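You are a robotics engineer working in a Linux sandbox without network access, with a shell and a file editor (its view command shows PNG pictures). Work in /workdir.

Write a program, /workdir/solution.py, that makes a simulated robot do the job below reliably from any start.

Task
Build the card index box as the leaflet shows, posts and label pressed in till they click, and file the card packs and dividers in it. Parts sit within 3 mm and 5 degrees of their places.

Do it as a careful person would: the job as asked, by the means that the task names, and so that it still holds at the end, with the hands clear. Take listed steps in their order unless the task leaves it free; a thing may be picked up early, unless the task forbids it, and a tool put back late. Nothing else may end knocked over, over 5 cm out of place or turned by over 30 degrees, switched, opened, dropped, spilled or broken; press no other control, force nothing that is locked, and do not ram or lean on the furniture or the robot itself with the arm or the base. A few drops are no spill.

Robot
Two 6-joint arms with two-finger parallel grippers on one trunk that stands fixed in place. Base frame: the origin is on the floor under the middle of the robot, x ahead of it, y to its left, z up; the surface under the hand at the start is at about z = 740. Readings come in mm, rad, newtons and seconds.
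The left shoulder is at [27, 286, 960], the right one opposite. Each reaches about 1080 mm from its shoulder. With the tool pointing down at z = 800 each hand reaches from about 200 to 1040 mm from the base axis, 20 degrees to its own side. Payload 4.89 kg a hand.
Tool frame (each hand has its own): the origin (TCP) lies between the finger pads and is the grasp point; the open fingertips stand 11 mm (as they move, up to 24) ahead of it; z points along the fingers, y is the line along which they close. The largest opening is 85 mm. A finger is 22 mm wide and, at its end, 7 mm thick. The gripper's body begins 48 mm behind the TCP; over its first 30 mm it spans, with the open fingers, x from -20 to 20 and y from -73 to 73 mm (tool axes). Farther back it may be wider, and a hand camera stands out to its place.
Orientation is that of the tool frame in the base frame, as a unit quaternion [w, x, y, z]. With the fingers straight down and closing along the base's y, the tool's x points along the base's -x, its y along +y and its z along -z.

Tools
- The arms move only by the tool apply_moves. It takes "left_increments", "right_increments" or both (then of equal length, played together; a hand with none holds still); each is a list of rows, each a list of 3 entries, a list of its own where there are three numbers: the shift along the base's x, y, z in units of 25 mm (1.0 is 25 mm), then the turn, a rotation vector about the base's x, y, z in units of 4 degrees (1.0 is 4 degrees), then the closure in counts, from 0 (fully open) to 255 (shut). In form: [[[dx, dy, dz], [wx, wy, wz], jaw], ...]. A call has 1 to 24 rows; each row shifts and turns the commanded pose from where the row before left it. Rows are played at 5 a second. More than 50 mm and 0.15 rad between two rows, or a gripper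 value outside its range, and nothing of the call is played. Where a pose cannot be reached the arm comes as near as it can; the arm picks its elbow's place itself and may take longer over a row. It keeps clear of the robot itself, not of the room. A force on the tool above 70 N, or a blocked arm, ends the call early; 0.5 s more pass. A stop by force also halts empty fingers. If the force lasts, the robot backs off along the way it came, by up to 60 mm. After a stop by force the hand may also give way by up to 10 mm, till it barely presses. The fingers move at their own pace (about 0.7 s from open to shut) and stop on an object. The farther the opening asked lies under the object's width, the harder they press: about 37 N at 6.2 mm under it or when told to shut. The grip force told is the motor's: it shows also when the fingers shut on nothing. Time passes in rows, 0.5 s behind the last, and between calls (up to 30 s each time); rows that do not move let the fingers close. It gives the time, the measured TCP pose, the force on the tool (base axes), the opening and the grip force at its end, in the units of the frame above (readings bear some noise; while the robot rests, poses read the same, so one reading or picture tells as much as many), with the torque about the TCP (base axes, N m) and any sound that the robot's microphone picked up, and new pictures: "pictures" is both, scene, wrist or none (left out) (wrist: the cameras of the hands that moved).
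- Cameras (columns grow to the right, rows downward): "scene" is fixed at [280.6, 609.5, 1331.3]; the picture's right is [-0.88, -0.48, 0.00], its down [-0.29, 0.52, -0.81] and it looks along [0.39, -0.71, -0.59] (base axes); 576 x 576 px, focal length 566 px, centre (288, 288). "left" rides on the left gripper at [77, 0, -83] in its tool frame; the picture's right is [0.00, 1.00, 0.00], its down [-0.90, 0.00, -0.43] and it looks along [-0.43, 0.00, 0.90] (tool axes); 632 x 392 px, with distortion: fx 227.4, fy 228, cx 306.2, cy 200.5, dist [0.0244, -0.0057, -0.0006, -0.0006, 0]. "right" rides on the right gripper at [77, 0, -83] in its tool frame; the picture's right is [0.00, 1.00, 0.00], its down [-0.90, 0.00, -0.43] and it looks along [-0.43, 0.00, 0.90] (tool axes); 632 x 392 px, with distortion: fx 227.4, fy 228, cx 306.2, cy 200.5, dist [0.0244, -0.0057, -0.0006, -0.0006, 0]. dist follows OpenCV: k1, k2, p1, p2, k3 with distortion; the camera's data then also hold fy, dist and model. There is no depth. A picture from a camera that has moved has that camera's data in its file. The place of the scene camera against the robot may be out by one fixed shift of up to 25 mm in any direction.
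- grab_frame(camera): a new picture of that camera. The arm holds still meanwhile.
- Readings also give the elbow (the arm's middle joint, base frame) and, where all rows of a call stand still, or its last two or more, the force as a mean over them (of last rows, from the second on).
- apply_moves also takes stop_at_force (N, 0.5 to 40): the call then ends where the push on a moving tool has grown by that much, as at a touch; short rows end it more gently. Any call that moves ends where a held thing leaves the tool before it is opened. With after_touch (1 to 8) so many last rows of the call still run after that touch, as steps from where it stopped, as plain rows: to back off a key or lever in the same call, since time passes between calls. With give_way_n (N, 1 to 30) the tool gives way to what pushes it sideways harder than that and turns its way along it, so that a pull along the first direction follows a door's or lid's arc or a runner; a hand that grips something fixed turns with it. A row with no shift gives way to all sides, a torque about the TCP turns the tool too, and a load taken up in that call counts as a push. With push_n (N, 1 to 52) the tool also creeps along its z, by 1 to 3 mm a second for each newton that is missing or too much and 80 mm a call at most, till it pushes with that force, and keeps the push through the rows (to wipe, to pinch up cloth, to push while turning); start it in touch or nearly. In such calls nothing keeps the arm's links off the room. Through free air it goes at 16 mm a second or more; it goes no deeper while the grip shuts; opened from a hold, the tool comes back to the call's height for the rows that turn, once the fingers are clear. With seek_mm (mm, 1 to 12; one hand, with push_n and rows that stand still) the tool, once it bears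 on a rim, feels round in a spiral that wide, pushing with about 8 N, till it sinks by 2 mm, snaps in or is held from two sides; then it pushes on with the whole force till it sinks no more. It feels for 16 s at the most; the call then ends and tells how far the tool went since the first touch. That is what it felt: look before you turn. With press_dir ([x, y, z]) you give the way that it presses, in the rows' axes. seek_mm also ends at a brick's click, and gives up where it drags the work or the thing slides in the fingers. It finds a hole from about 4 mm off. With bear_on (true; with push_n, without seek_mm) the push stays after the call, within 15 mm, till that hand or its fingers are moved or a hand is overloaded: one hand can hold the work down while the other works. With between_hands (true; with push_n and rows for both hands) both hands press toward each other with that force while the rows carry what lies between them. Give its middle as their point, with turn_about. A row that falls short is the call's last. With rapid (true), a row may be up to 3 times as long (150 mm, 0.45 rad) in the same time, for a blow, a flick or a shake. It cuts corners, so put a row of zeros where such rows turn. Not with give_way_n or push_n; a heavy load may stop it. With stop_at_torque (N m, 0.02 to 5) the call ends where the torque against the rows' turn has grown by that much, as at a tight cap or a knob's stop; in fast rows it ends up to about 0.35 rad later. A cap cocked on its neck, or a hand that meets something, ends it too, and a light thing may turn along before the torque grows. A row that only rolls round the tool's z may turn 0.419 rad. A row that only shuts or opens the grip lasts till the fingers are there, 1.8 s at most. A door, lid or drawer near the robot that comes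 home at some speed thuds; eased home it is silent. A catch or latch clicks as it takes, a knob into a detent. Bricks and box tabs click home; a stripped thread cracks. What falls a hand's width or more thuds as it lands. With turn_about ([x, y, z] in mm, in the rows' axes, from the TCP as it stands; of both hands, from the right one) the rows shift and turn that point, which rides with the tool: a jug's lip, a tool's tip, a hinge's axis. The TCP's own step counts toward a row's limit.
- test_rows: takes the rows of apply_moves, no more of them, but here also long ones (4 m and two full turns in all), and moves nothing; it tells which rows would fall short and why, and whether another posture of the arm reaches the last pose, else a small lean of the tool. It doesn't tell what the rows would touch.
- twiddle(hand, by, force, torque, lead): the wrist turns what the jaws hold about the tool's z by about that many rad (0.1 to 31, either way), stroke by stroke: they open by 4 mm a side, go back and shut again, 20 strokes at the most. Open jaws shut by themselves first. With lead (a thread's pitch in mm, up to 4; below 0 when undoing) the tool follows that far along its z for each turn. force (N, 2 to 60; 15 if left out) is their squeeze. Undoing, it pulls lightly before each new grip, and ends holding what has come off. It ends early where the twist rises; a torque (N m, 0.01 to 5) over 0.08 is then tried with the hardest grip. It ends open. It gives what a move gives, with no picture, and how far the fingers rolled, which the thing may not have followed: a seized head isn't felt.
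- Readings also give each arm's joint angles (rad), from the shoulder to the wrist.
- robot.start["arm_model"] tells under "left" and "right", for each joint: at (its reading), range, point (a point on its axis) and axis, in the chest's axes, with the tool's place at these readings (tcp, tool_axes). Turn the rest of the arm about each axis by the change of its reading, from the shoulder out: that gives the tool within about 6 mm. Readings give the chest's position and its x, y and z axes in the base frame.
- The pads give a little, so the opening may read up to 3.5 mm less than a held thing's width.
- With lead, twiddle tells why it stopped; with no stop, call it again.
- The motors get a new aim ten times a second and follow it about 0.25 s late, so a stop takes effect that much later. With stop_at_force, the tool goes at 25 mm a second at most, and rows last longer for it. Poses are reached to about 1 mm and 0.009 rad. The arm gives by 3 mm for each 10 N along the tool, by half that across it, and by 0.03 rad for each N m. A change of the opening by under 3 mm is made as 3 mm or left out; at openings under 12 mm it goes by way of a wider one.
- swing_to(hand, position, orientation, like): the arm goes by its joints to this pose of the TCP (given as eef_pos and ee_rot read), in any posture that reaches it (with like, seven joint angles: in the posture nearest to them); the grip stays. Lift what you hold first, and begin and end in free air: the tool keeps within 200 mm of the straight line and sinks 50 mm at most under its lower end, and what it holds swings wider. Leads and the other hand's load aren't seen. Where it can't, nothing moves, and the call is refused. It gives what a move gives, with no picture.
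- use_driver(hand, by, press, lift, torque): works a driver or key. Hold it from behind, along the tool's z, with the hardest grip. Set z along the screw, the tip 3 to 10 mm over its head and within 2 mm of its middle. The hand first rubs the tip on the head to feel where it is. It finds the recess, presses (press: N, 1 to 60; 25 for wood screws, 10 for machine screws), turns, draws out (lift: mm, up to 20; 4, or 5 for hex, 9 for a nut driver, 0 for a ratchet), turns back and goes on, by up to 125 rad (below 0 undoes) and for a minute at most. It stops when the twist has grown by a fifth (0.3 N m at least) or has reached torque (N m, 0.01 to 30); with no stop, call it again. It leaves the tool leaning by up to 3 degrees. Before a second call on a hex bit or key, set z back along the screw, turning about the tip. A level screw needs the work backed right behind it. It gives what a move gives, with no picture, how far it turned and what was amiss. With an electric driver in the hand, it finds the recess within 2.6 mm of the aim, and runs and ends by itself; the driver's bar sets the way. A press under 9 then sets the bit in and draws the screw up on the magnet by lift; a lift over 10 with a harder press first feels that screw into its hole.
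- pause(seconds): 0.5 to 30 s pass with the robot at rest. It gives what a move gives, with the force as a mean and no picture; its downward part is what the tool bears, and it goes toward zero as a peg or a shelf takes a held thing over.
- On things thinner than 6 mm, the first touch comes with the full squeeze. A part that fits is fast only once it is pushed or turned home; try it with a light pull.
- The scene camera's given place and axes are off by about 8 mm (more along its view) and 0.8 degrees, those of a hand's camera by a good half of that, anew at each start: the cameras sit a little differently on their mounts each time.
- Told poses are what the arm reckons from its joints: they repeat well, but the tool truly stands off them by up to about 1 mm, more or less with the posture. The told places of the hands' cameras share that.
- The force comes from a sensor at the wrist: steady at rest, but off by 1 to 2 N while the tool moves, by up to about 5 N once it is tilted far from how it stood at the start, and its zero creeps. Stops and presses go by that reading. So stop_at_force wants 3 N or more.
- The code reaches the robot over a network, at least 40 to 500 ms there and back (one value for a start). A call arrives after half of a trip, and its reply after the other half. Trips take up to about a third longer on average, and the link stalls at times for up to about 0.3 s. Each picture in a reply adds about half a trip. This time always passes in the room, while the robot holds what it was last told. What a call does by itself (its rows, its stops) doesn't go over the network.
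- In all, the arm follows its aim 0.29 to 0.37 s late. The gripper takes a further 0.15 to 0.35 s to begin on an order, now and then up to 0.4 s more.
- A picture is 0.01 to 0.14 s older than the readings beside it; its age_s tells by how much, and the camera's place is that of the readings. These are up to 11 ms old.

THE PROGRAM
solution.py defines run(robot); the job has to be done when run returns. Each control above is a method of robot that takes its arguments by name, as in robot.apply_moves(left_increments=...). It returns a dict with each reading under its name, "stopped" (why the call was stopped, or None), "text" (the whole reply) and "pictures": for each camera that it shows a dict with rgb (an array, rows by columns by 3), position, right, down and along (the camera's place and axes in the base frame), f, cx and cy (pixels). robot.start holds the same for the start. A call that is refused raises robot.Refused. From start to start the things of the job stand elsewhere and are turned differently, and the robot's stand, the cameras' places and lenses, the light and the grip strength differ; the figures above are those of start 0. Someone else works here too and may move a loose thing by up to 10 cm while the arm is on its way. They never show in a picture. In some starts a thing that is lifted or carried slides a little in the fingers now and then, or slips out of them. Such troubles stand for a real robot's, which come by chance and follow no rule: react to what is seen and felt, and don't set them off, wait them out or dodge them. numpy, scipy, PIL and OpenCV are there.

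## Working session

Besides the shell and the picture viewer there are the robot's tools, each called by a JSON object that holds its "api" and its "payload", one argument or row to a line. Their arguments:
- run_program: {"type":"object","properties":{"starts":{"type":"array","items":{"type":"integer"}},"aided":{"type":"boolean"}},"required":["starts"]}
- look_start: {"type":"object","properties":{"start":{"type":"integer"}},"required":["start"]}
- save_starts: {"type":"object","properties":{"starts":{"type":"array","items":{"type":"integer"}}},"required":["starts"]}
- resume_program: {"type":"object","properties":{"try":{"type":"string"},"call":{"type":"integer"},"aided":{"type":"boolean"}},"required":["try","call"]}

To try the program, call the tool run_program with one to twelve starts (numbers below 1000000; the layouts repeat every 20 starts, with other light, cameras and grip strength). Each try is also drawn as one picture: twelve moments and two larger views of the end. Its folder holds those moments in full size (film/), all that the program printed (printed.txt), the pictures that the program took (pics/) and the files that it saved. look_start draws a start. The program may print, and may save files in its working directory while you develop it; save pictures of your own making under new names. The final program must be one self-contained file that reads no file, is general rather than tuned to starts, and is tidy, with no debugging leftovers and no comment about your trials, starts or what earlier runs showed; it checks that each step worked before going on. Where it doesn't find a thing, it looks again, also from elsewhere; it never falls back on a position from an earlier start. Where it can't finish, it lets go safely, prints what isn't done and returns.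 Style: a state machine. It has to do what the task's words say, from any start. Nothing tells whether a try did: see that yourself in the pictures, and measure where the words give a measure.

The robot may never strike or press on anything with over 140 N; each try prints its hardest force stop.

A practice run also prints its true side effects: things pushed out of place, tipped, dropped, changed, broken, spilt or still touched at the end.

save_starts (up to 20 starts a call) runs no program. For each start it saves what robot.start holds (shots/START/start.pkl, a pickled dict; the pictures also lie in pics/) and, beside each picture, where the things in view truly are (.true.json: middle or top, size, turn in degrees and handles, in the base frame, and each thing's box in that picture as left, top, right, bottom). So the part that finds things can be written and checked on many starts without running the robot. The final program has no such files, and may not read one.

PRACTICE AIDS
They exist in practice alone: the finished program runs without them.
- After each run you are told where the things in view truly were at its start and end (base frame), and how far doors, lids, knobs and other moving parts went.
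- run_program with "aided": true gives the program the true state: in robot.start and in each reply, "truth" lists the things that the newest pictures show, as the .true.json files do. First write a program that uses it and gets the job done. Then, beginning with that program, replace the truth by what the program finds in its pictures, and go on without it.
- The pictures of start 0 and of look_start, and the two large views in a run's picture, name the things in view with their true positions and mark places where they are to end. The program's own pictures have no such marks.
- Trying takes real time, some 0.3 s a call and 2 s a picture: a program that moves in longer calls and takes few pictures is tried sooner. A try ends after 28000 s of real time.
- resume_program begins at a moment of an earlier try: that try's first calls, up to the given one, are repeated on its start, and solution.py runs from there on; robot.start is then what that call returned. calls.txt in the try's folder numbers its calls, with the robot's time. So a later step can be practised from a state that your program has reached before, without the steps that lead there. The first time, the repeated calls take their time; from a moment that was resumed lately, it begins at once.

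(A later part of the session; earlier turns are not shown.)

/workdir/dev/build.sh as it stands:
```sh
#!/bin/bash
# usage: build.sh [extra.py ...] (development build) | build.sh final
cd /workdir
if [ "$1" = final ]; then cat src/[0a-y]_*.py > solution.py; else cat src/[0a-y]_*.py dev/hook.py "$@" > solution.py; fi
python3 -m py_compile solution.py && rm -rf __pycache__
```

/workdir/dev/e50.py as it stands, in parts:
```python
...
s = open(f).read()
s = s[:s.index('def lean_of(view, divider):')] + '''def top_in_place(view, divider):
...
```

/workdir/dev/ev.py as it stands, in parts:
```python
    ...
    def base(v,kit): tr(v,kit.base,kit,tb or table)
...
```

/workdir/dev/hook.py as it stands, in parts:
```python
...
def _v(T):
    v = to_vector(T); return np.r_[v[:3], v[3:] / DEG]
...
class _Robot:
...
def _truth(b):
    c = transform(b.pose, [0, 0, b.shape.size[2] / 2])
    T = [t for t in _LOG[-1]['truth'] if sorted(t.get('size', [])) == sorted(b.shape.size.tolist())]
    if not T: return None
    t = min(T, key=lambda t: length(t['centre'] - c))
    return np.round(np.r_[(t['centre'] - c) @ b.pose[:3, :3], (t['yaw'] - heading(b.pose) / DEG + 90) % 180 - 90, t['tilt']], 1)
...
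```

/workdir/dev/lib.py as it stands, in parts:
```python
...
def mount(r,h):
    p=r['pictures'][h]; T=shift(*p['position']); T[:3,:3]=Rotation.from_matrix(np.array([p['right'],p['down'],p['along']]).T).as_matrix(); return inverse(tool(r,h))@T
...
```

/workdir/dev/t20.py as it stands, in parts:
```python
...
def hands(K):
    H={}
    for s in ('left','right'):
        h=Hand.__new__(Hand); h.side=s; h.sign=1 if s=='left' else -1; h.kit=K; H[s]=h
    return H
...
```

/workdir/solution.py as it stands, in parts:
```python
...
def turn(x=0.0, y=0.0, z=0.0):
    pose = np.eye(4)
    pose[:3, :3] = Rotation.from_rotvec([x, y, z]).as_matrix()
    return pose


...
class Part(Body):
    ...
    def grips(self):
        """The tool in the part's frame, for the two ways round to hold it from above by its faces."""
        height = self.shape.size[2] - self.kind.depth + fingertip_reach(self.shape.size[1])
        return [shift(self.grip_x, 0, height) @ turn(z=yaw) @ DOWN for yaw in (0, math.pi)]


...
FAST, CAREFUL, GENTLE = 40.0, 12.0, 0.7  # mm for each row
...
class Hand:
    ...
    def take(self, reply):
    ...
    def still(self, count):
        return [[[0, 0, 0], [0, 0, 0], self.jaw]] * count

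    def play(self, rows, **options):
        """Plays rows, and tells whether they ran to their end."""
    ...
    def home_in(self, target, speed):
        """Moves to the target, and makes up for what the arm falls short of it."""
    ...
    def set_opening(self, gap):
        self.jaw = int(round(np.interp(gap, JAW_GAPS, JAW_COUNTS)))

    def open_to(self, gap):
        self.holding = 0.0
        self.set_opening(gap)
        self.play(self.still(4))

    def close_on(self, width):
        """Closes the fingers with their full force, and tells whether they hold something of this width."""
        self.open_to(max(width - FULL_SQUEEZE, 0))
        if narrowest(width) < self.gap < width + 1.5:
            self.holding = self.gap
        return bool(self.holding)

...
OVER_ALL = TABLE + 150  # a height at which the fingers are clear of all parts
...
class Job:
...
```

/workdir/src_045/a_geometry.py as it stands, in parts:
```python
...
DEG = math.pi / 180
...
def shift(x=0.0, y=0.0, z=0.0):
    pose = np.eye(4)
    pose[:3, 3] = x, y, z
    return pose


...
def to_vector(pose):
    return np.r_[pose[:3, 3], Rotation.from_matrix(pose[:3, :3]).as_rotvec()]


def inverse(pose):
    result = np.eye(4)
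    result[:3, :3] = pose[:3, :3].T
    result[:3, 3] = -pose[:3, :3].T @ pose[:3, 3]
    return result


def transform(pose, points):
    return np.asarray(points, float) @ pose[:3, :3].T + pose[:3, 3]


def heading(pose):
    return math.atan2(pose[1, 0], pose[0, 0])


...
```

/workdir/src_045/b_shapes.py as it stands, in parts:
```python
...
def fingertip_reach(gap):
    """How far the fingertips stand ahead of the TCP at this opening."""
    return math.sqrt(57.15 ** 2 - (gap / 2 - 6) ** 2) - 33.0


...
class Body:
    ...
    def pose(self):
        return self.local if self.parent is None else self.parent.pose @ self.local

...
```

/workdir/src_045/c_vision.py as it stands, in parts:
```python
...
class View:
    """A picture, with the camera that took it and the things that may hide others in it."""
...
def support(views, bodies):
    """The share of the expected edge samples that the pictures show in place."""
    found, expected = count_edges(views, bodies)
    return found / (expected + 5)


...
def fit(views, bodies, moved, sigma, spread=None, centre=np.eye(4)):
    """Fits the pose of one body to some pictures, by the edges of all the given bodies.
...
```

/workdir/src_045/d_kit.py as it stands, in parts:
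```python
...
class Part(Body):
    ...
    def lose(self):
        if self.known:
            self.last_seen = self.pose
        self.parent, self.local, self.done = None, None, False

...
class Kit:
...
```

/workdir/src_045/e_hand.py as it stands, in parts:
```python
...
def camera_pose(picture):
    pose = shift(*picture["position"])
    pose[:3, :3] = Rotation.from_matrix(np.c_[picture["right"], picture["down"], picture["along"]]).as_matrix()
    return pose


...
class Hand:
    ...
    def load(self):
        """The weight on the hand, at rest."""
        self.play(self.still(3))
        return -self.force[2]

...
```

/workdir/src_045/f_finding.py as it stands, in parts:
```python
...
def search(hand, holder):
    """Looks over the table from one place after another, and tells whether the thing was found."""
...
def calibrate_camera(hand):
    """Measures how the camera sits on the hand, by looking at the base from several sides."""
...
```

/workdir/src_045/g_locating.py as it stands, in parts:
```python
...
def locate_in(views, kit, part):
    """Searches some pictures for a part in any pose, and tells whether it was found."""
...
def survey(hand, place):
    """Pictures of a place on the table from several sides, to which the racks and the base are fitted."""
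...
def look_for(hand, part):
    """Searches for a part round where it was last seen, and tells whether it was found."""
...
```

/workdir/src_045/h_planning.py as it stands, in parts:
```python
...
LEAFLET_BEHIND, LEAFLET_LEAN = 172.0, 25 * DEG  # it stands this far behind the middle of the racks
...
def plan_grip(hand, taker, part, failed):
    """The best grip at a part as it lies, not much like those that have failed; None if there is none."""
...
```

View /tmp/v219.png

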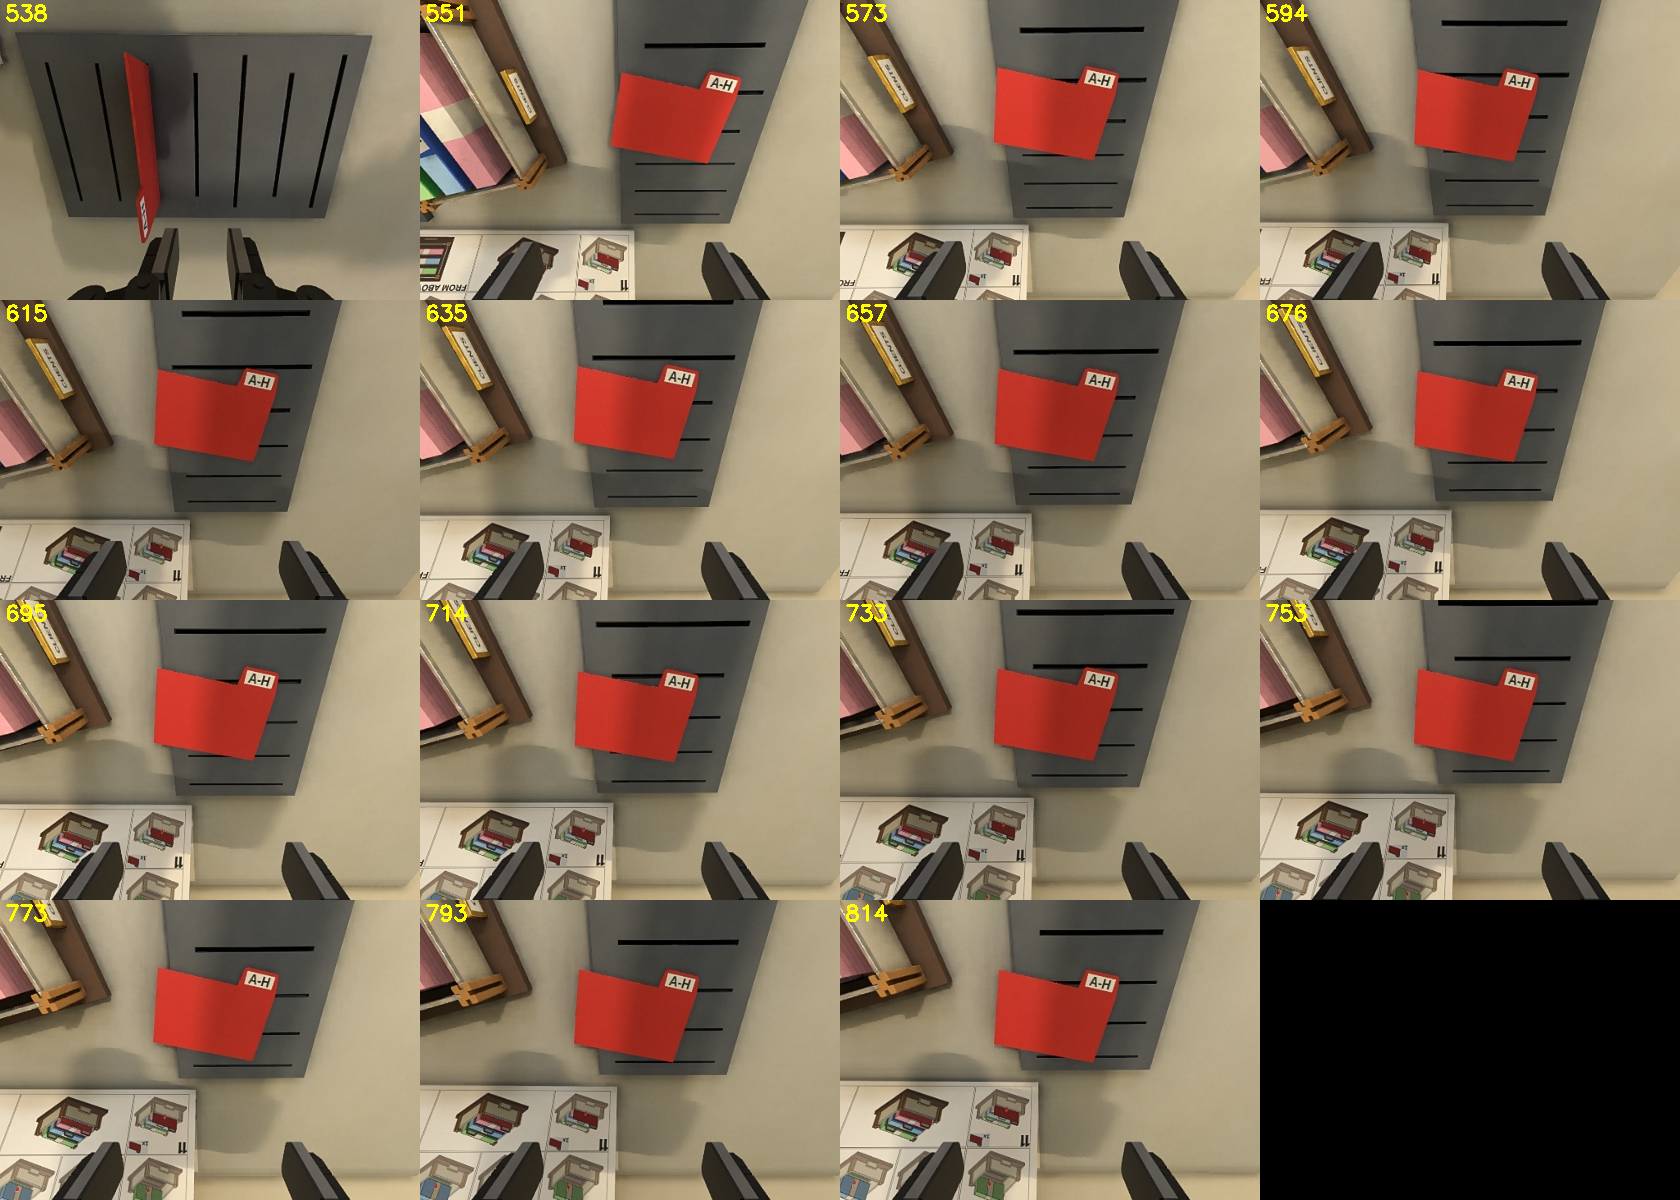

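```bash
cd /workdir/dev; grep -n "def divider_shape" -A22 ../src/b_shapes.py; grep -n "def fingertip_reach" -A8 ../src/b_shapes.py; cat > off.py <<'EOF'
from lib import *
import json
def pic(run,n,side):
    f='/workdir/runs/%s/pics/%03d_%s'%(run,n,side); p=json.load(open(f+'.json')); p['rgb']=cv2.imread(f+'.png')[:,:,::-1]; return p
class Off(Hand):
    """A hand that is given the pictures of a finished run in their order."""
    def __init__(s,run,side,kit,start):
        s.run,s.side,s.kit,s.sign=run,side,kit,1 if side=='left' else -1
        s.told_mount=s.mount=mount(start,side); s.white=np.zeros(2); s.holding=0; s.gap=85.1
        s.ns=sorted(int(f.split('/')[-1].split('_')[0]) for f in glob.glob('/workdir/runs/%s/pics/*_%s.png'%(run,side)))[1:]
    def travel(s,*a,**k): pass
    def move(s,*a,**k): return True
    def look(s):
        p=pic(s.run,s.ns.pop(0),s.side); s.aim=s.pose=camera_pose(p)@inverse(s.told_mount)
        return View(p,s.pose,s.mount,s.gap,s.white,s.kit.bodies)
def calibrated(run):
    st=pickle.load(open('/workdir/runs/037_start200/start.pkl','rb')); K=Kit(); H={}
    for side,rack in(('left',K.panel_rack),('right',K.card_rack)):
        h=H[side]=Off(run,side,K,st); assert search(h,K.base) and calibrate_camera(h) and search(h,rack)
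    K.back=(K.card_rack.pose[0,3]+K.panel_rack.pose[0,3])/2+LEAFLET_BEHIND
    return K,H
if __name__=='__main__':
    K,H=calibrated('045_start219'); L,R=H['left'],H['right']
    for p in K.parts[:14]: p.parent,p.local,p.done=K.base,p.seat,True
    p=K.parts[14]; p.lose(); tried=[]
    pickle.dump(dict(kit={b.name:(getattr(b.parent,'name',None),b.local) for b in K.bodies},back=K.back,last=p.last_seen,hands={s:dict(mount=h.mount,white=h.white,told_mount=h.told_mount) for s,h in H.items()}),open('/tmp/s219.pkl','wb'))
    L.ns=[n for n in L.ns if n>=549]
    for k in range(4):
        t=time.time(); ok=look_for(L,p); t1=time.time()
        v=lambda T:np.r_[T[:3,3]]
        G=plan_grip(L,R,p,tried); T=p.pose@G.tool; tried.append(T)
        print(ok,'mid',transform(p.pose,p.shape.middle),'up',p.pose[2,:3],'| w',G.width,G.opening,'d',G.depth,'tip',transform(G.tool,[0,0,fingertip_reach(G.width)]),'z',T[:3,2],'y',T[:3,1],'at',T[:3,3],'%.0f %.0f s'%(t1-t,time.time()-t1))
EOF
python3 off.py; grep -l "plan w7\|plan w8" ../runs/*/trace.txt | head -20; grep -h -A9 "plan w[78]" ../runs/0[23]*/trace.txt ../runs/04*/trace.txt 2>/dev/null | grep "plan w\|gap" | awk '/plan/{print; n=0; next} {n++; if (/ 4 +\[/ ) print "      ",$0}' | cut -c1-170 | head -70
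```

```text
136:def divider_shape(tab):
137-    shape = Shape((127, 2, 98), 2.5)
138-    outline = [(-63.5, 0), (63.5, 0), (63.5, TAB_FOOT), (tab + 21.5, TAB_FOOT), (tab + 18.5, 98),
139-               (tab - 18.5, 98), (tab - 21.5, TAB_FOOT), (-63.5, TAB_FOOT)]
140-    shape.prism([p for p, q in zip(outline, outline[1:] + outline[:1]) if p != q], 1, -1, 1)
141-    shape.box((-63.5, -1, 0), (63.5, 1, TAB_FOOT))
142-    shape.box((tab - 18.5, -1, TAB_FOOT), (tab + 18.5, 1, 98))
143-    return shape.done()
144-
145-
146-def pack_shape():
147-    shape = Shape((127, 22, 76), 3, line=7)
148-    shape.block()
149-    for x in (-BAND_WIDTH / 2, BAND_WIDTH / 2):
150-        shape.edge((x, -11, 76), (x, 11, 76), EZ, EZ, marked=True)
151-        for side in (-1, 1):
152-            shape.edge((x, 11 * side, 0), (x, 11 * side, 76), EY * side, EY * side, marked=True)
153-    return shape.done()
154-
155-
156-def fingertip_reach(gap):
157-    """How far the fingertips stand ahead of the TCP at this opening."""
158-    return math.sqrt(57.15 ** 2 - (gap / 2 - 6) ** 2) - 33.0
156:def fingertip_reach(gap):
157-    """How far the fingertips stand ahead of the TCP at this opening."""
158-    return math.sqrt(57.15 ** 2 - (gap / 2 - 6) ** 2) - 33.0
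159-
160-
161-def pads_shape(gap):
162-    """The outlines of the fingers' inner faces, in the tool's frame."""
163-    shape, tip = Shape((22, gap, 37), 1.0), fingertip_reach(gap)
164-    for side in (-1, 1):
True mid [745.77 179.56 759.21] up [-0.  1.  0.] | w 80.0 85.0 d 1 tip [ 0.  0. 40.] z [-0.  0. -1.] y [-0.98  0.19  0.  ] at [745.78 179.56 772.15] 44 0 s
True mid [753.15 177.53 759.25] up [-0.  1. -0.] | w 80.0 85.0 d 1 tip [12.56  0.   40.  ] z [ 0.  0. -1.] y [-0.98  0.19 -0.  ] at [750.73 165.2  772.18] 51 0 s
True mid [760.28 176.29 759.25] up [0. 1. 0.] | w 80.0 85.0 d 1 tip [ 0.  0. 40.] z [-0.  0. -1.] y [-0.98  0.18  0.  ] at [760.3  176.29 772.18] 51 0 s
True mid [766.93 174.83 759.05] up [-0.  1. -0.] | w 80.0 85.0 d 1 tip [12.56  0.   40.  ] z [ 0.  0. -1.] y [-0.98  0.19 -0.  ] at [764.56 162.5  771.98] 51 0 s
../runs/030_start12/trace.txt
../runs/036_start13/trace.txt
../runs/040_start216/trace.txt
    plan w80 o85 d4 tip [13. -3. 40.] tilt 0 clr 2.1 9.4 at [689.92 118.77 768.53]
          #219 t537 l 4  [689.4 118.8 766.4] e [-0.52  0.03  0.57] F [-0.1  0.5  0.4] T [-0.11 -0.05  0.03] gap 80.0 31.9  
    plan w80 o85 d4 tip [31.  3. 40.] tilt 9 clr 11.0 22.2 at [693.42 321.18 764.71]
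          #412 t1018 l 4  [694.  321.5 768.3] e [0.31 0.2  2.96] F [-1.8 -0.4  5.4] T [-0.12 -0.35 -0.01] gap 75.6 1.0  
    plan w80 o85 d4 tip [31.  3. 40.] tilt 11 clr 11.2 6.1 at [703.52 316.89 765.1 ]
          #431 t1080 l 4  [703.2 317.6 762. ] e [-0.9  -0.19 -0.41] F [-0.3 -0.6  0.3] T [0.14 0.04 0.01] gap 80.0 39.5  
    plan w80 o85 d1 tip [-31.   0.  40.] tilt 0 clr 1.3 81.1 at [432.39  42.74 752.71]
          #1013 t2469 l 4  [433.   42.2 757.6] e [ 0.4  -0.5   4.14] F [-1.  -2.1 10.4] T [ 0.19 -0.09  0.  ] gap 69.1 4.1  
    plan w80 o85 d1 tip [31.  0. 40.] tilt 0 clr 0.9 53.7 at [496.13  42.81 752.33]
          #1032 t2527 l 4  [496.6  42.6 752.9] e [-0.01 -0.1   1.24] F [-1.2 -1.   3.7] T [ 0.27 -0.09  0.01] gap 79.7 24.2  
```

{"api": "save_starts", "payload": {
  "starts": [219]
}}

```text
shots/219: start.pkl, pics/000_scene.true.json, pics/000_right.true.json, pics/000_left.true.json
```

```bash
cd /workdir/dev; ls ../shots/219; sed -i "s#st=pickle.load(open('/workdir/runs/037_start200/start.pkl','rb')); K=Kit(); H={}#st=pickle.load(open('/workdir/shots/%s/start.pkl'%run.split('start')[1],'rb')); K=Kit(); H={}#" off.py
cat > t51.py <<'EOF'
from off import *
K,H=calibrated('045_start219'); L,R=H['left'],H['right']
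print('mount',to_vector(inverse(L.told_mount)@L.mount)*[1,1,1,57,57,57],'base',K.base.pose[:2,3],'rack',K.panel_rack.pose[:2,3],heading(K.panel_rack.pose)/DEG)
for p in K.parts[:14]: p.parent,p.local,p.done=K.base,p.seat,True
p=K.parts[14]; p.lose()
pickle.dump(dict(kit={b.name:(getattr(b.parent,'name',None),b.local) for b in K.bodies},back=K.back,last=p.last_seen,hands={s:dict(mount=h.mount,white=h.white,told_mount=h.told_mount) for s,h in H.items()}),open('/workdir/dev/s219.pkl','wb'))
L.ns=[n for n in L.ns if n>=549]; mid=shift(*p.shape.middle)
for k in range(14):
    views=survey(L,(760,180))
    if k==0: locate_in(views,K,p)
    else:
        p.local=shift(7,-1.3,0)@p.local; fit(views,[p],p,(10,10,10,1e-4,0.2,1e-4),(5,0,6,0,0.03,0),mid)
    print(k,'box middle',transform(p.pose,[0,0,49]),'sup %.2f'%support(views,[p]),'rack',K.panel_rack.pose[:2,3],'base',K.base.pose[:2,3])
EOF
time python3 t51.py
```

```text
pics
start.pkl
mount [ 2.22  0.98 -3.29  0.25  0.02  0.15] base [731.66 -54.13] rack [756.36 205.54] -90.17126244864764
0 box middle [736.92 181.64 759.25] sup 0.97 rack [756.43 206.1 ] base [733.42 -53.07]
1 box middle [744.27 179.63 758.79] sup 0.96 rack [756.16 206.12] base [732.99 -52.78]
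2 box middle [751.38 178.28 758.78] sup 0.97 rack [756.12 206.06] base [732.93 -52.73]
3 box middle [758.03 176.92 758.56] sup 0.97 rack [756.02 206.01] base [732.83 -52.75]
4 box middle [763.1  175.95 758.67] sup 0.98 rack [756.02 206.21] base [732.89 -52.69]
5 box middle [770.91 174.47 758.65] sup 0.98 rack [756.33 206.2 ] base [733.06 -52.62]
6 box middle [779.03 173.18 758.68] sup 0.96 rack [756.5  206.15] base [733.14 -52.69]
7 box middle [785.9  171.84 758.82] sup 0.96 rack [756.6  206.38] base [733.21 -52.44]
8 box middle [793.45 170.4  758.88] sup 0.95 rack [756.53 206.31] base [733.11 -52.45]
9 box middle [800.12 168.39 758.54] sup 0.97 rack [756.4  206.29] base [732.98 -52.37]
10 box middle [807.2  167.11 758.72] sup 0.98 rack [756.65 206.62] base [733.12 -52.17]
11 box middle [814.24 165.66 758.65] sup 0.98 rack [756.66 206.49] base [733.11 -52.29]
12 box middle [821.57 163.67 758.8 ] sup 0.97 rack [756.72 206.33] base [733.33 -52.53]
13 box middle [829.75 161.73 758.68] sup 0.96 rack [756.82 206.34] base [733.15 -52.29]
real	1m11.922s
user	1m27.718s
sys	0m0.824s
```

```bash
cd /workdir; cp solution.py dev/final_045.txt; cat > dev/x219_base.py <<'EOF'

_RESUME219 = True
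def _load219(j):
    d = _pk.load(open('/workdir/dev/s219.pkl', 'rb'))
    names = {b.name: b for b in j.kit.bodies}
    for k, (p, loc) in d['kit'].items(): names[k].parent, names[k].local = names.get(p), loc
    for p in j.kit.parts[:14]: p.done = True
    for s, v in d['hands'].items(): vars(j.hands[s]).update(v)
    j.kit.back = d['back']; j.hand = j.hands['left']; j.part = j.kit.parts[14]; j.part.last_seen = d['last']
    j.grip = j.part.grips()[0]
def run(robot):
    r = _Robot(robot)
    st = _pk.load(open('/workdir/shots/219/start.pkl', 'rb')); now = robot.start; r.start = st
    job = _J[0] = Job(r)
    for h in job.hands.values(): h.take(now); h.aim = h.pose
    _load219(job)
    try:
        _DEV(job)
    finally:
        _pk.dump(_STATES, open('states.pkl', 'wb')); _pk.dump(_LOG, open('log.pkl', 'wb')); open('trace.txt', 'w').write('\n'.join(_QUIET) + '\n')
        open('texts.txt', 'w').write('\n'.join('#%d\n%s' % t for t in _TX))
EOF
cat > dev/x219a.py <<'EOF'

def _DEV(j):
    hand, part = j.hand, j.part; mid = shift(*part.shape.middle)
    part.local = shift(736.9, 181.6, 759) @ turn(z=-100.8 * DEG) @ turn(x=90 * DEG) @ shift(z=-49)
    d = _pk.load(open('/workdir/dev/p219.pkl', 'rb')); part.local, tool = d['pose'], d['tool']
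    def say(tag, target):
        e = _v(inverse(target) @ hand.pose)
        print('   %-7s off(tool) %s F %s T %s gap %.1f sq %.1f' % (tag, e, hand.force, np.array(hand.reply['left_ft_torque']), hand.gap, hand.squeeze))
    for offset, back, tilt, pics in ((0, 1.26, 0, 1), (0, 1.26, 0, 0), (2, 1.26, 0, 0), (-2, 1.26, 0, 0), (0, 0, 0, 0), (0, 1.26, 1, 0), (0, 1.26, -1, 0)):
        views = survey(hand, transform(part.pose, part.shape.middle)[:2])
        fit(views, [part], part, (10, 10, 10, 1e-4, 0.2, 1e-4), (5, 0, 9, 0, 0.03, 0), mid)
        print('variant', offset, back, tilt, 'at', transform(part.pose, [0, 0, 49]), 'truth', _truth(part), 'sup %.2f' % support(views, [part]))
        nominal = part.pose @ tool
        target = nominal @ shift(y=offset) @ turn(x=tilt * DEG)
        growth = fingertip_reach(80) - fingertip_reach(85)
        hand.set_opening(85)
        hand.travel(target @ shift(z=-max(50, (OVER_ALL - target[2, 3]) / -target[2, 2])))
        view = hand.look(); before = part.local
        s = fit([view], [part], part, (1, 3, 1, 1e-4, 1e-4, 1e-4), (0, 4, 0, 0, 0, 0), tool)
        print('   refit', _v(inverse(nominal) @ part.pose @ tool)[:3], 'sup %.2f' % s); part.local = before
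        hand.load(); say('free', nominal)
        hand.move(target @ shift(z=-11), speed=CAREFUL, stop_at_force=6)
        hand.home_in(hand.aim, speed=5); say('homed', nominal)
        hand.move(hand.aim @ shift(z=11 + growth + 2), speed=2, stop_at_force=4); say('touch', nominal)
        if back: hand.move(hand.aim @ shift(z=-back)); say('back', nominal)
        if pics: hand.play(hand.still(1), pictures='wrist')
        ok = hand.close_on(80); say('closed', nominal); print('   ->', ok)
        if pics: hand.play(hand.still(1), pictures='wrist')
        hand.open_to(85); hand.move(hand.aim @ shift(z=-50), speed=CAREFUL)
EOF
cd dev; cat > t52.py <<'EOF'
from off import *
K,H=calibrated('045_start219'); L,R=H['left'],H['right']
for p in K.parts[:14]: p.parent,p.local,p.done=K.base,p.seat,True
p=K.parts[14]; p.lose(); L.ns=[n for n in L.ns if n>=549]
print(look_for(L,p)); G=plan_grip(L,R,p,[]); print(G, p.pose@G.tool)
pickle.dump(dict(pose=p.pose,tool=G.tool),open('/workdir/dev/p219.pkl','wb'))
EOF
python3 t52.py; cd ..; dev/build.sh dev/x219_base.py dev/x219a.py; sed -n 499,503p runs/045_start219/calls.txt
```

```text
True
Grip(tool=array([[ 1.  ,  0.  ,  0.  ,  0.  ],
       [ 0.  ,  0.  , -1.  , 12.94],
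       [ 0.  ,  1.  ,  0.  , 40.  ],
       [ 0.  ,  0.  ,  0.  ,  1.  ]]), width=np.float64(80.0), opening=85.0, depth=1, cost=np.float64(2.6030226891555275), fit_for_use=False) [[ -0.19  -0.98   0.   745.75]
 [ -0.98   0.19   0.   179.93]
 [ -0.    -0.    -1.   772.18]
 [  0.     0.     0.     1.  ]]
499 1009.8 s apply_moves
500 1012.1 s apply_moves
501 1013.0 s apply_moves
502 1047.3 s apply_moves
503 1048.6 s apply_moves
```

{"api": "resume_program", "payload": {
  "try": "045_start219",
  "call": 501,
  "aided": true
}}

```text
start 219: the program crashed; ended at 1045 s after 18 calls; force stops 0; side effects: index divider red is still touched; picture: runs/047_start219/film.png
truly, at the start (base frame, mm): index box base middle [732.0, -54.0, 748.0], turned -166.0 degrees; long box panel middle [630.0, 205.0, 775.0], turned -90.0 degrees; short box panel middle [672.0, 205.0, 775.0], turned -90.0 degrees; long box panel middle [714.0, 205.0, 775.0], turned -90.0 degrees; short box panel middle [756.0, 205.0, 775.0], turned -90.0 degrees; red divider middle [795.0, 205.0, 795.0], turned -90.0 degrees; blue divider middle [837.0, 205.0, 795.0], turned -90.0 degrees; green divider middle [879.0, 205.0, 795.0], turned -90.0 degrees; pink card pack middle [869.0, -265.0, 784.0], turned -90.0 degrees; blue card pack middle [813.0, -265.0, 784.0], turned -90.0 degrees; green card pack middle [757.0, -265.0, 784.0], turned -90.0 degrees; grooved corner post middle [695.0, -199.0, 780.0], turned -90.0 degrees; grooved corner post middle [695.0, -243.0, 780.0], turned -90.0 degrees; grooved corner post middle [695.0, -287.0, 780.0], turned -90.0 degrees; grooved corner post middle [695.0, -331.0, 780.0], turned -90.0 degrees; brass label holder middle [637.0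, -265.0, 763.0], turned -90.0 degrees
truly, at the end (base frame, mm): index box base middle [733.0, -54.0, 748.0], turned -166.0 degrees; long box panel middle [750.0, -121.0, 785.0], turned -166.0 degrees; short box panel middle [808.0, -43.0, 785.0], turned -76.0 degrees; long box panel middle [720.0, -1.0, 785.0], turned -166.0 degrees; short box panel middle [663.0, -80.0, 785.0], turned 104.0 degrees; red divider middle [742.0, 178.0, 759.0], turned -101.0 degrees; blue divider middle [732.0, -51.0, 797.0], turned -166.0 degrees; green divider middle [741.0, -86.0, 797.0], turned -166.0 degrees; pink card pack middle [727.0, -30.0, 790.0], turned -166.0 degrees; blue card pack middle [735.0, -65.0, 790.0], turned -166.0 degrees; green card pack middle [744.0, -100.0, 790.0], turned -166.0 degrees; grooved corner post middle [823.0, -103.0, 782.0], turned -166.0 degrees; grooved corner post middle [677.0, -140.0, 782.0], turned -166.0 degrees; grooved corner post middle [792.0, 17.0, 782.0], turned -166.0 degrees; grooved corner post middle [647.0, -20.0, 782.0], turned -166.0 degrees; brass label holder middle [715.0, 18.0, 765.0], turned -166.0 degrees
variant 0 1.26 0 at [736.53 181.45 758.96] truth [ 1.5  0.   0.2 -0.1 90. ] sup 0.95
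   refit [ 0.02 -0.19 -0.3 ] sup 0.95
   free    off(tool) [   0.17   -0.98 -118.31   -0.07    0.09   -0.37] F [-0.55  0.29 -0.08] T [-0.03 -0.09  0.01] gap 85.2 sq 0.0
   homed   off(tool) [  0.12   0.35 -10.31  -0.23   0.1    0.11] F [-1.   0.6 -0.3] T [-0.09 -0.15  0.01] gap 85.2 sq 0.1
   touch   off(tool) [-0.19  0.31  3.29 -0.16  0.02  0.11] F [-1.2  0.4  0.7] T [-0.04 -0.15  0.02] gap 85.2 sq 0.1
   back    off(tool) [-0.43  0.15  2.19 -0.23  0.1   0.11] F [-0.3  1.  -0.2] T [-0.14 -0.05  0.  ] gap 85.2 sq 0.1
Traceback (most recent call last):
  File "solution.py", line 2232, in run
    _DEV(job)
    ~~~~^^^^^
  File "solution.py", line 2262, in _DEV
    ok = hand.close_on(80); say('closed', nominal); print('   ->', ok)
  File "solution.py", line 892, in close_on
    self.open_to(max(width - FULL_SQUEEZE, 0))
    ~~~~~~~~~~~~^^^^^^^^^^^^^^^^^^^^^^^^^^^^^^
  File "solution.py", line 888, in open_to
    self.play(self.still(4))
    ~~~~~~~~~^^^^^^^^^^^^^^^
  File "solution.py", line 845, in play
    raise Slipped
<run_path>.Slipped
```

```bash
cd /workdir; cp dev/final_045.txt solution.py; ls runs | tail -2
```

```text
045_start236
047_start219
```

```bash
cd /workdir; tail -9 runs/047_start219/trace.txt | cut -c1-260; tail -32 runs/047_start219/texts.txt | cut -c1-400; ls runs/047_start219/pics | grep png | tail -3; python3 - <<'EOF'
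import cv2,glob,numpy as np
f=sorted(glob.glob('/workdir/runs/047_start219/pics/*_left.png'))[-1]
a=cv2.resize(cv2.imread(f)[120:392,120:500],None,fx=3,fy=3,interpolation=cv2.INTER_CUBIC)
b=cv2.imread('/workdir/runs/047_start219/film.png'); b=b[-400:,640:]; b=cv2.resize(b,(a.shape[1],int(400*a.shape[1]/640)))
cv2.imwrite('/tmp/v.png',np.vstack([a,b]))
EOF
```

```text
      fit red divider 1 sup 0.95 [ 0.02  0.3  -0.19  0.    0.   -0.  ]
   #11 t1032 l 3  [746.3 179.4 890.2] e [-0.53  0.54  0.27] F [-0.5  0.2 -0.1] T [-0.03 -0.09  0.01] gap 85.2 0.0  
   #12 t1037 l 9 {'stop_at_force': 6} [744.4 180.4 783.3] e [-0.97  0.65  0.41] F [-0.3 -0.2 -0.3] T [ 0.04 -0.07  0.  ] gap 85.2 0.0  
   #13 t1038 l 1  [744.7 180.7 783.2] e [-0.67  0.95  0.31] F [-0.5 -0.3 -0.3] T [ 0.05 -0.08  0.  ] gap 85.2 0.1  
   #14 t1039 l 1  [745.  179.7 782.2] e [-1.04  0.9  -0.38] F [-1.   0.6 -0.3] T [-0.09 -0.15  0.01] gap 85.2 0.1  
   #15 t1041 l 8 {'stop_at_force': 4} [745.1 180.  768.6] e [-0.94  1.2   0.98] F [-1.2  0.4  0.7] T [-0.04 -0.15  0.02] gap 85.2 0.1 stopped in row 8 (left hand): touch; the commanded pose now  {'stopped in row 8 (left hand)': "the force on the tool changed b
   #16 t1042 l 1  [745.3 180.2 769.7] e [ 0.2   0.2  -0.16] F [-0.3  1.  -0.2] T [-0.14 -0.05  0.  ] gap 85.2 0.1  
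   #17 t1043 l 1  [745.3 180.2 769.7] e [ 0.2   0.2  -0.16] F [-0.3  1.  -0.1] T [-0.14 -0.06  0.  ] gap 85.2 0.0  
   #18 t1045 l 4  [746.  179.  774.2] e [ 0.9  -1.    4.34] F [-1.7 -0.6  2.4] T [ 0.03 -0.24  0.  ] gap 72.4 0.2 stopped in row 4 (left hand): the held thing left the tool;  {'stopped in row 4 (left hand)': 'the held thing left the tool; the commanded pose is
right_ft_torque: [-0.05, -0.02, 0.02]
right_finger_gap: 36.4
right_gripper_force: 0.0
right_joint angles: [-0.25, 0.077, 0.0, 1.546, 1.621, 1.573, -0.251]
right_elbow: [94.2, -420.9, 1383.7]
left joints allow a turn about the tool's z of: [4.538, -1.396]
chest position: [-0.0, 0.0, 959.8]
chest axes: [[1.0, 0.0, 0.0], [0.0, 1.0, 0.0], [0.0, 0.0, 1.0]]
#18
time_s: 1045.2
left_eef_pos: [746.0, 179.0, 774.2]
left_ee_rot: [0.003, -0.636, 0.772, -0.005]
left_wrist_force: [-1.7, -0.6, 2.4]
left_mean force: [-1.0, 0.97, 4.38]
left_ft_torque: [0.03, -0.24, 0.0]
left_finger_gap: 72.4
left_gripper_force: 0.2
left_joint angles: [0.152, 0.796, 0.0, 1.442, 2.248, 1.567, 1.529]
left_elbow: [359.1, 367.1, 1257.2]
right_eef_pos: [600.3, -420.2, 1120.4]
right_ee_rot: [-0.002, -0.001, 1.0, 0.0]
right_wrist_force: [-0.4, 0.1, -0.9]
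right_mean force: [-0.07, 0.37, -0.92]
right_ft_torque: [-0.05, -0.04, 0.02]
right_finger_gap: 36.4
right_gripper_force: 0.0
right_joint angles: [-0.25, 0.077, 0.0, 1.546, 1.621, 1.573, -0.251]
right_elbow: [93.1, -421.0, 1384.0]
left joints allow a turn about the tool's z of: [4.538, -1.396]
chest position: [-0.0, 0.0, 959.8]
chest axes: [[1.0, 0.0, 0.0], [0.0, 1.0, 0.0], [0.0, 0.0, 1.0]]
stopped in row 4 (left hand): the held thing left the tool; the commanded pose is now the measured one
564_left.png
566_left.png
574_left.png
```

View /tmp/v.png

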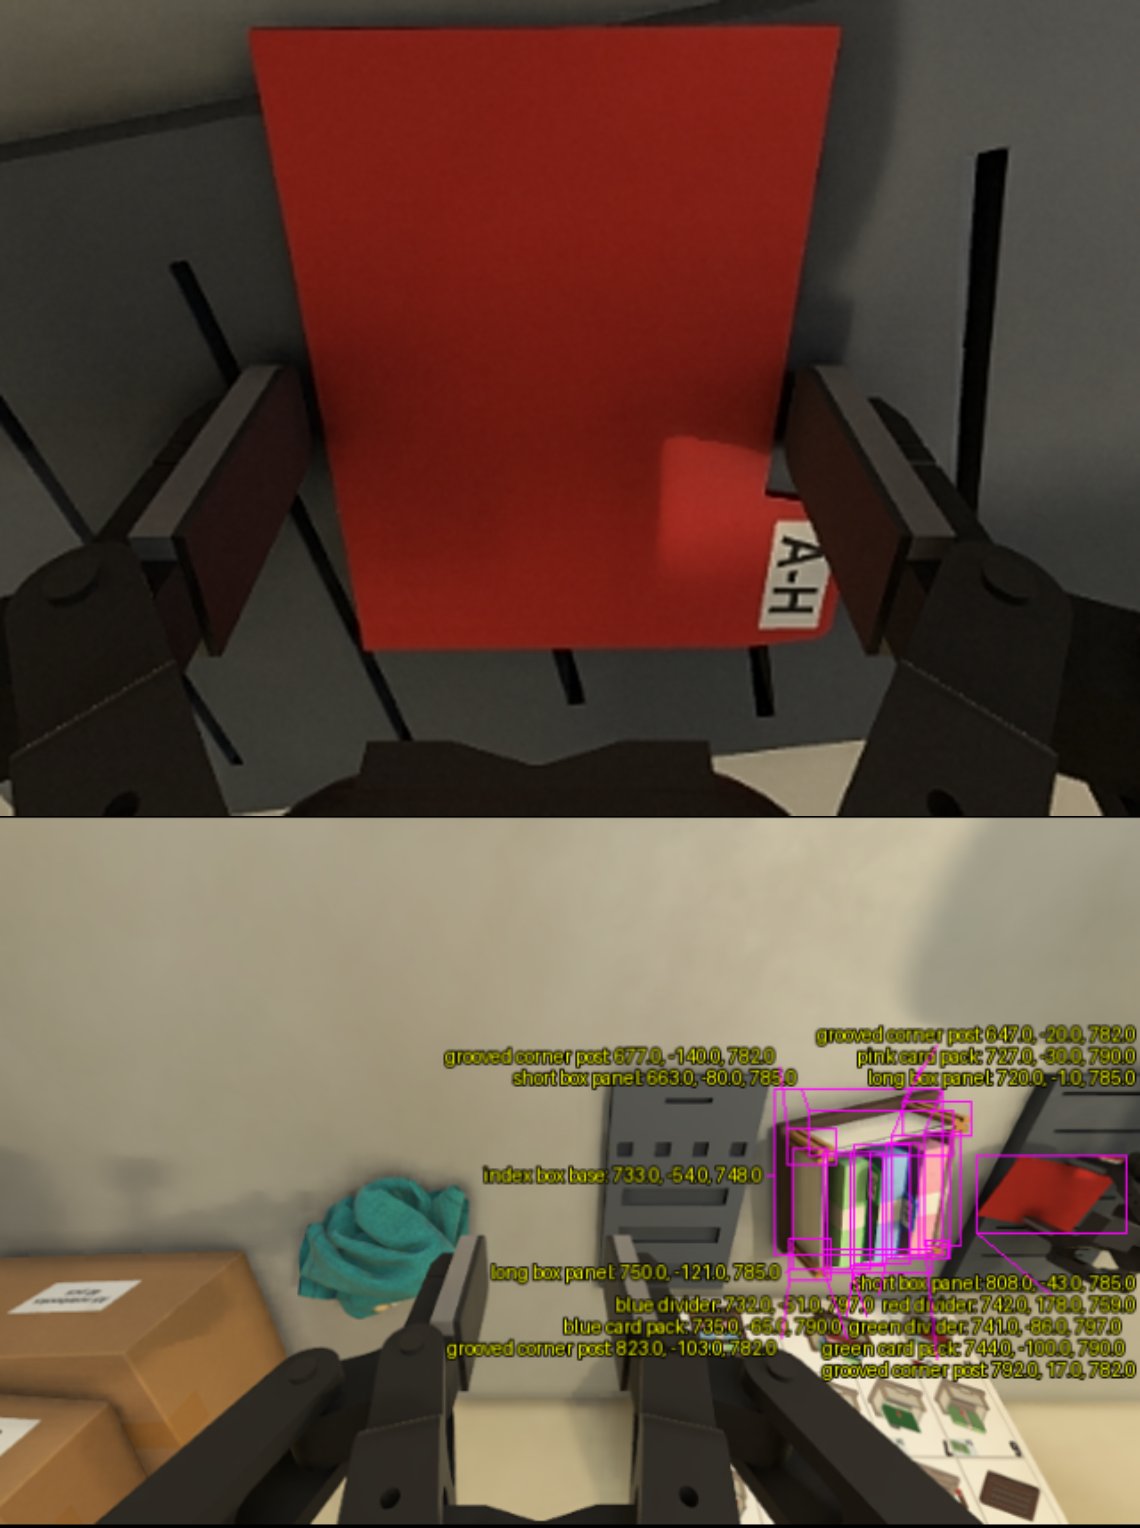

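```bash
cd /workdir; cat > dev/x219a.py <<'EOF'

def _DEV(j):
    hand, part = j.hand, j.part; mid = shift(*part.shape.middle)
    d = _pk.load(open('/workdir/dev/p219.pkl', 'rb')); part.local, tool = d['pose'], d['tool']
    def say(tag, target):
        e = _v(inverse(target) @ hand.pose)
        print('   %-7s off(tool) %s F %s T %s gap %.1f sq %.1f' % (tag, e, hand.force, np.array(hand.reply['left_ft_torque']), hand.gap, hand.squeeze))
    hand.set_opening(85); hand.travel(part.pose @ tool @ shift(z=-100))
    for back, tilt, under in ((1.26, 0, 3), (0, 0, 8), (-1.5, 0, 8), (1.26, 1, 8), (1.26, -1, 8), (0, 0, 3), (1.26, 0, 5), (1.26, 0, 2)):
        hand.set_opening(85); hand.move(part.pose @ tool @ shift(z=-100))
        view = hand.look()
        s = fit([view], [part], part, (10, 10, 0.05, 1e-4, 1e-4, 0.1), (4, 10, 0, 0, 0, 0.04), tool)
        print('variant', back, tilt, under, 'at', transform(part.pose, [0, 0, 49]), 'truth', _truth(part), 'sup %.2f' % s)
        nominal = part.pose @ tool
        target = nominal @ turn(x=tilt * DEG)
        growth = fingertip_reach(80) - fingertip_reach(85)
        hand.home_in(target @ shift(z=-6), speed=CAREFUL)
        hand.move(hand.aim @ shift(z=6 + growth + 3), speed=2, stop_at_force=4); say('touch', nominal)
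        if back: hand.move(hand.aim @ shift(z=-back))
        try:
            hand.open_to(80 - under); say('closed', nominal)
            if hand.gap > 78.7:
                at = hand.aim
                hand.move(shift(z=25) @ at, speed=4); say('lifted', nominal)
                hand.move(shift(z=2) @ at, speed=4)
        except Slipped:
            say('POPPED', nominal)
        hand.open_to(85)
EOF
dev/build.sh dev/x219_base.py dev/x219a.py
```

```text
(no output)
```

{"api": "resume_program", "payload": {
  "try": "045_start219",
  "call": 501,
  "aided": true
}}

```text
start 219: the program ran to its end; ended at 1130 s after 70 calls; force stops 0; side effects: none; picture: runs/048_start219/film.png
truly, at the start (base frame, mm): index box base middle [732.0, -54.0, 748.0], turned -166.0 degrees; long box panel middle [630.0, 205.0, 775.0], turned -90.0 degrees; short box panel middle [672.0, 205.0, 775.0], turned -90.0 degrees; long box panel middle [714.0, 205.0, 775.0], turned -90.0 degrees; short box panel middle [756.0, 205.0, 775.0], turned -90.0 degrees; red divider middle [795.0, 205.0, 795.0], turned -90.0 degrees; blue divider middle [837.0, 205.0, 795.0], turned -90.0 degrees; green divider middle [879.0, 205.0, 795.0], turned -90.0 degrees; pink card pack middle [869.0, -265.0, 784.0], turned -90.0 degrees; blue card pack middle [813.0, -265.0, 784.0], turned -90.0 degrees; green card pack middle [757.0, -265.0, 784.0], turned -90.0 degrees; grooved corner post middle [695.0, -199.0, 780.0], turned -90.0 degrees; grooved corner post middle [695.0, -243.0, 780.0], turned -90.0 degrees; grooved corner post middle [695.0, -287.0, 780.0], turned -90.0 degrees; grooved corner post middle [695.0, -331.0, 780.0], turned -90.0 degrees; brass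 label holder middle [637.0, -265.0, 763.0], turned -90.0 degrees
truly, at the end (base frame, mm): index box base middle [733.0, -54.0, 748.0], turned -166.0 degrees; long box panel middle [750.0, -121.0, 785.0], turned -166.0 degrees; short box panel middle [808.0, -43.0, 785.0], turned -76.0 degrees; long box panel middle [720.0, -1.0, 785.0], turned -166.0 degrees; short box panel middle [663.0, -80.0, 785.0], turned 104.0 degrees; red divider middle [753.0, 176.0, 759.0], turned -102.0 degrees; blue divider middle [732.0, -51.0, 797.0], turned -166.0 degrees; green divider middle [741.0, -86.0, 797.0], turned -166.0 degrees; pink card pack middle [727.0, -30.0, 790.0], turned -166.0 degrees; blue card pack middle [735.0, -65.0, 790.0], turned -166.0 degrees; green card pack middle [744.0, -100.0, 790.0], turned -166.0 degrees; grooved corner post middle [823.0, -103.0, 782.0], turned -166.0 degrees; grooved corner post middle [677.0, -140.0, 782.0], turned -166.0 degrees; grooved corner post middle [792.0, 17.0, 782.0], turned -166.0 degrees; grooved corner post middle [647.0, -20.0, 782.0], turned -166.0 degrees; brass label holder middle [715.0, 18.0, 765.0], turned -166.0 degrees
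-0.04  0.25  3.75 -0.   -0.    0.27] F [-1.   0.3  2.7] T [-0.04 -0.16  0.02] gap 85.2 sq 0.1
   closed  off(tool) [ 0.11 -0.59 -2.35  0.89 -0.    0.11] F [-1.84  0.73 10.46] T [-0.06 -0.35 -0.03] gap 70.5 sq 8.0
variant -1.5 0 8 at [744.78 179.67 759.2 ] truth [ 0.8 -0.2  0.6  0.1 90. ] sup 0.96
   touch   off(tool) [-0.03 -0.9   3.34  0.03  0.32 -0.19] F [-1.1  0.3  2.3] T [-0.02 -0.15 -0.01] gap 85.2 sq 0.3
   closed  off(tool) [ 0.2  -1.25  0.84 -0.   -0.   -0.19] F [-1.27  1.    9.68] T [-0.05 -0.13 -0.05] gap 79.2 sq 36.0
   lifted  off(tool) [  0.28  -0.35 -18.36  -0.    -0.    -0.19] F [-1.6  0.2 -0.1] T [-0.01 -0.23 -0.02] gap 79.6 sq 36.0
variant 1.26 1 8 at [745.92 179.02 759.2 ] truth [ 1.2 -0.2  0.7  0.2 90. ] sup 0.95
   touch   off(tool) [-0.31 -0.4   3.23  0.48 -0.05 -0.34] F [-0.1  0.2  0.5] T [-0.04 -0.01  0.  ] gap 85.2 sq 0.0
   POPPED  off(tool) [-0.17 -0.74 -2.67  1.16  0.21 -0.34] F [-1.61  1.43  5.49] T [-0.01 -0.07  0.01] gap 72.4 sq 0.6
variant 1.26 -1 8 at [754.72 177.59 759.19] truth [ 1.7 -0.2  0.4  0.3 90. ] sup 0.95
   touch   off(tool) [-0.56  0.16  2.63 -1.2   0.2   0.12] F [-1.2  0.5  0.9] T [-0.07 -0.17  0.02] gap 85.2 sq 0.1
   POPPED  off(tool) [-0.62 -1.66 -2.77 -1.22  0.04 -0.21] F [ 0.48 -0.16  4.76] T [-0.07 -0.17  0.  ] gap 72.4 sq 0.0
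variant 0 0 3 at [751.72 178.12 759.18] truth [ 1.2 -0.2  0.5  0.2 90. ] sup 0.95
   touch   off(tool) [-0.18 -0.73  3.31  0.09  0.07  0.23] F [ 0.2 -0.2  2.6] T [0.04 0.08 0.02] gap 85.2 sq 0.2
   closed  off(tool) [ 0.09 -0.88  0.91 -0.   -0.    0.23] F [-1.42  0.64  7.76] T [-0.05  0.01  0.  ] gap 79.6 sq 17.5
   lifted  off(tool) [ -0.02  -0.45 -20.69  -0.    -0.     0.23] F [-1.1  0.4 -0.3] T [-0.05 -0.17 -0.01] gap 79.6 sq 17.0
variant 1.26 0 5 at [752.72 177.89 759.18] truth [ 1.  -0.2  0.5  0.7 90. ] sup 0.95
   touch   off(tool) [-0.28 -0.21  3.52 -0.   -0.   -0.24] F [ 0.   0.1 -0.2] T [-0.01 -0.03  0.01] gap 85.2 sq 0.5
   closed  off(tool) [-0.3  -0.31  0.82 -0.   -0.   -0.24] F [-0.28  0.3   1.9 ] T [-0.03  0.04 -0.02] gap 79.6 sq 17.9
   lifted  off(tool) [ -0.26  -0.11 -22.58  -0.    -0.    -0.24] F [-0.7 -0.2 -1.3] T [ 0.03 -0.13 -0.01] gap 79.6 sq 17.8
variant 1.26 0 2 at [753.64 177.81 759.18] truth [ 1.9 -0.2  0.3 -0.2 90. ] sup 0.95
   touch   off(tool) [-0.34  0.43  3.31 -0.   -0.   -0.32] F [-0.6 -0.1 -0.5] T [ 0.01 -0.09  0.01] gap 85.2 sq 0.0
   POPPED  off(tool) [-0.13  0.49  1.41 -0.   -0.   -0.32] F [-1.33  0.26  1.77] T [-0.04 -0.08 -0.02] gap 79.6 sq 5.1
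```

```bash
cd /workdir; cp dev/final_045.txt solution.py
```

```text
(no output)
```

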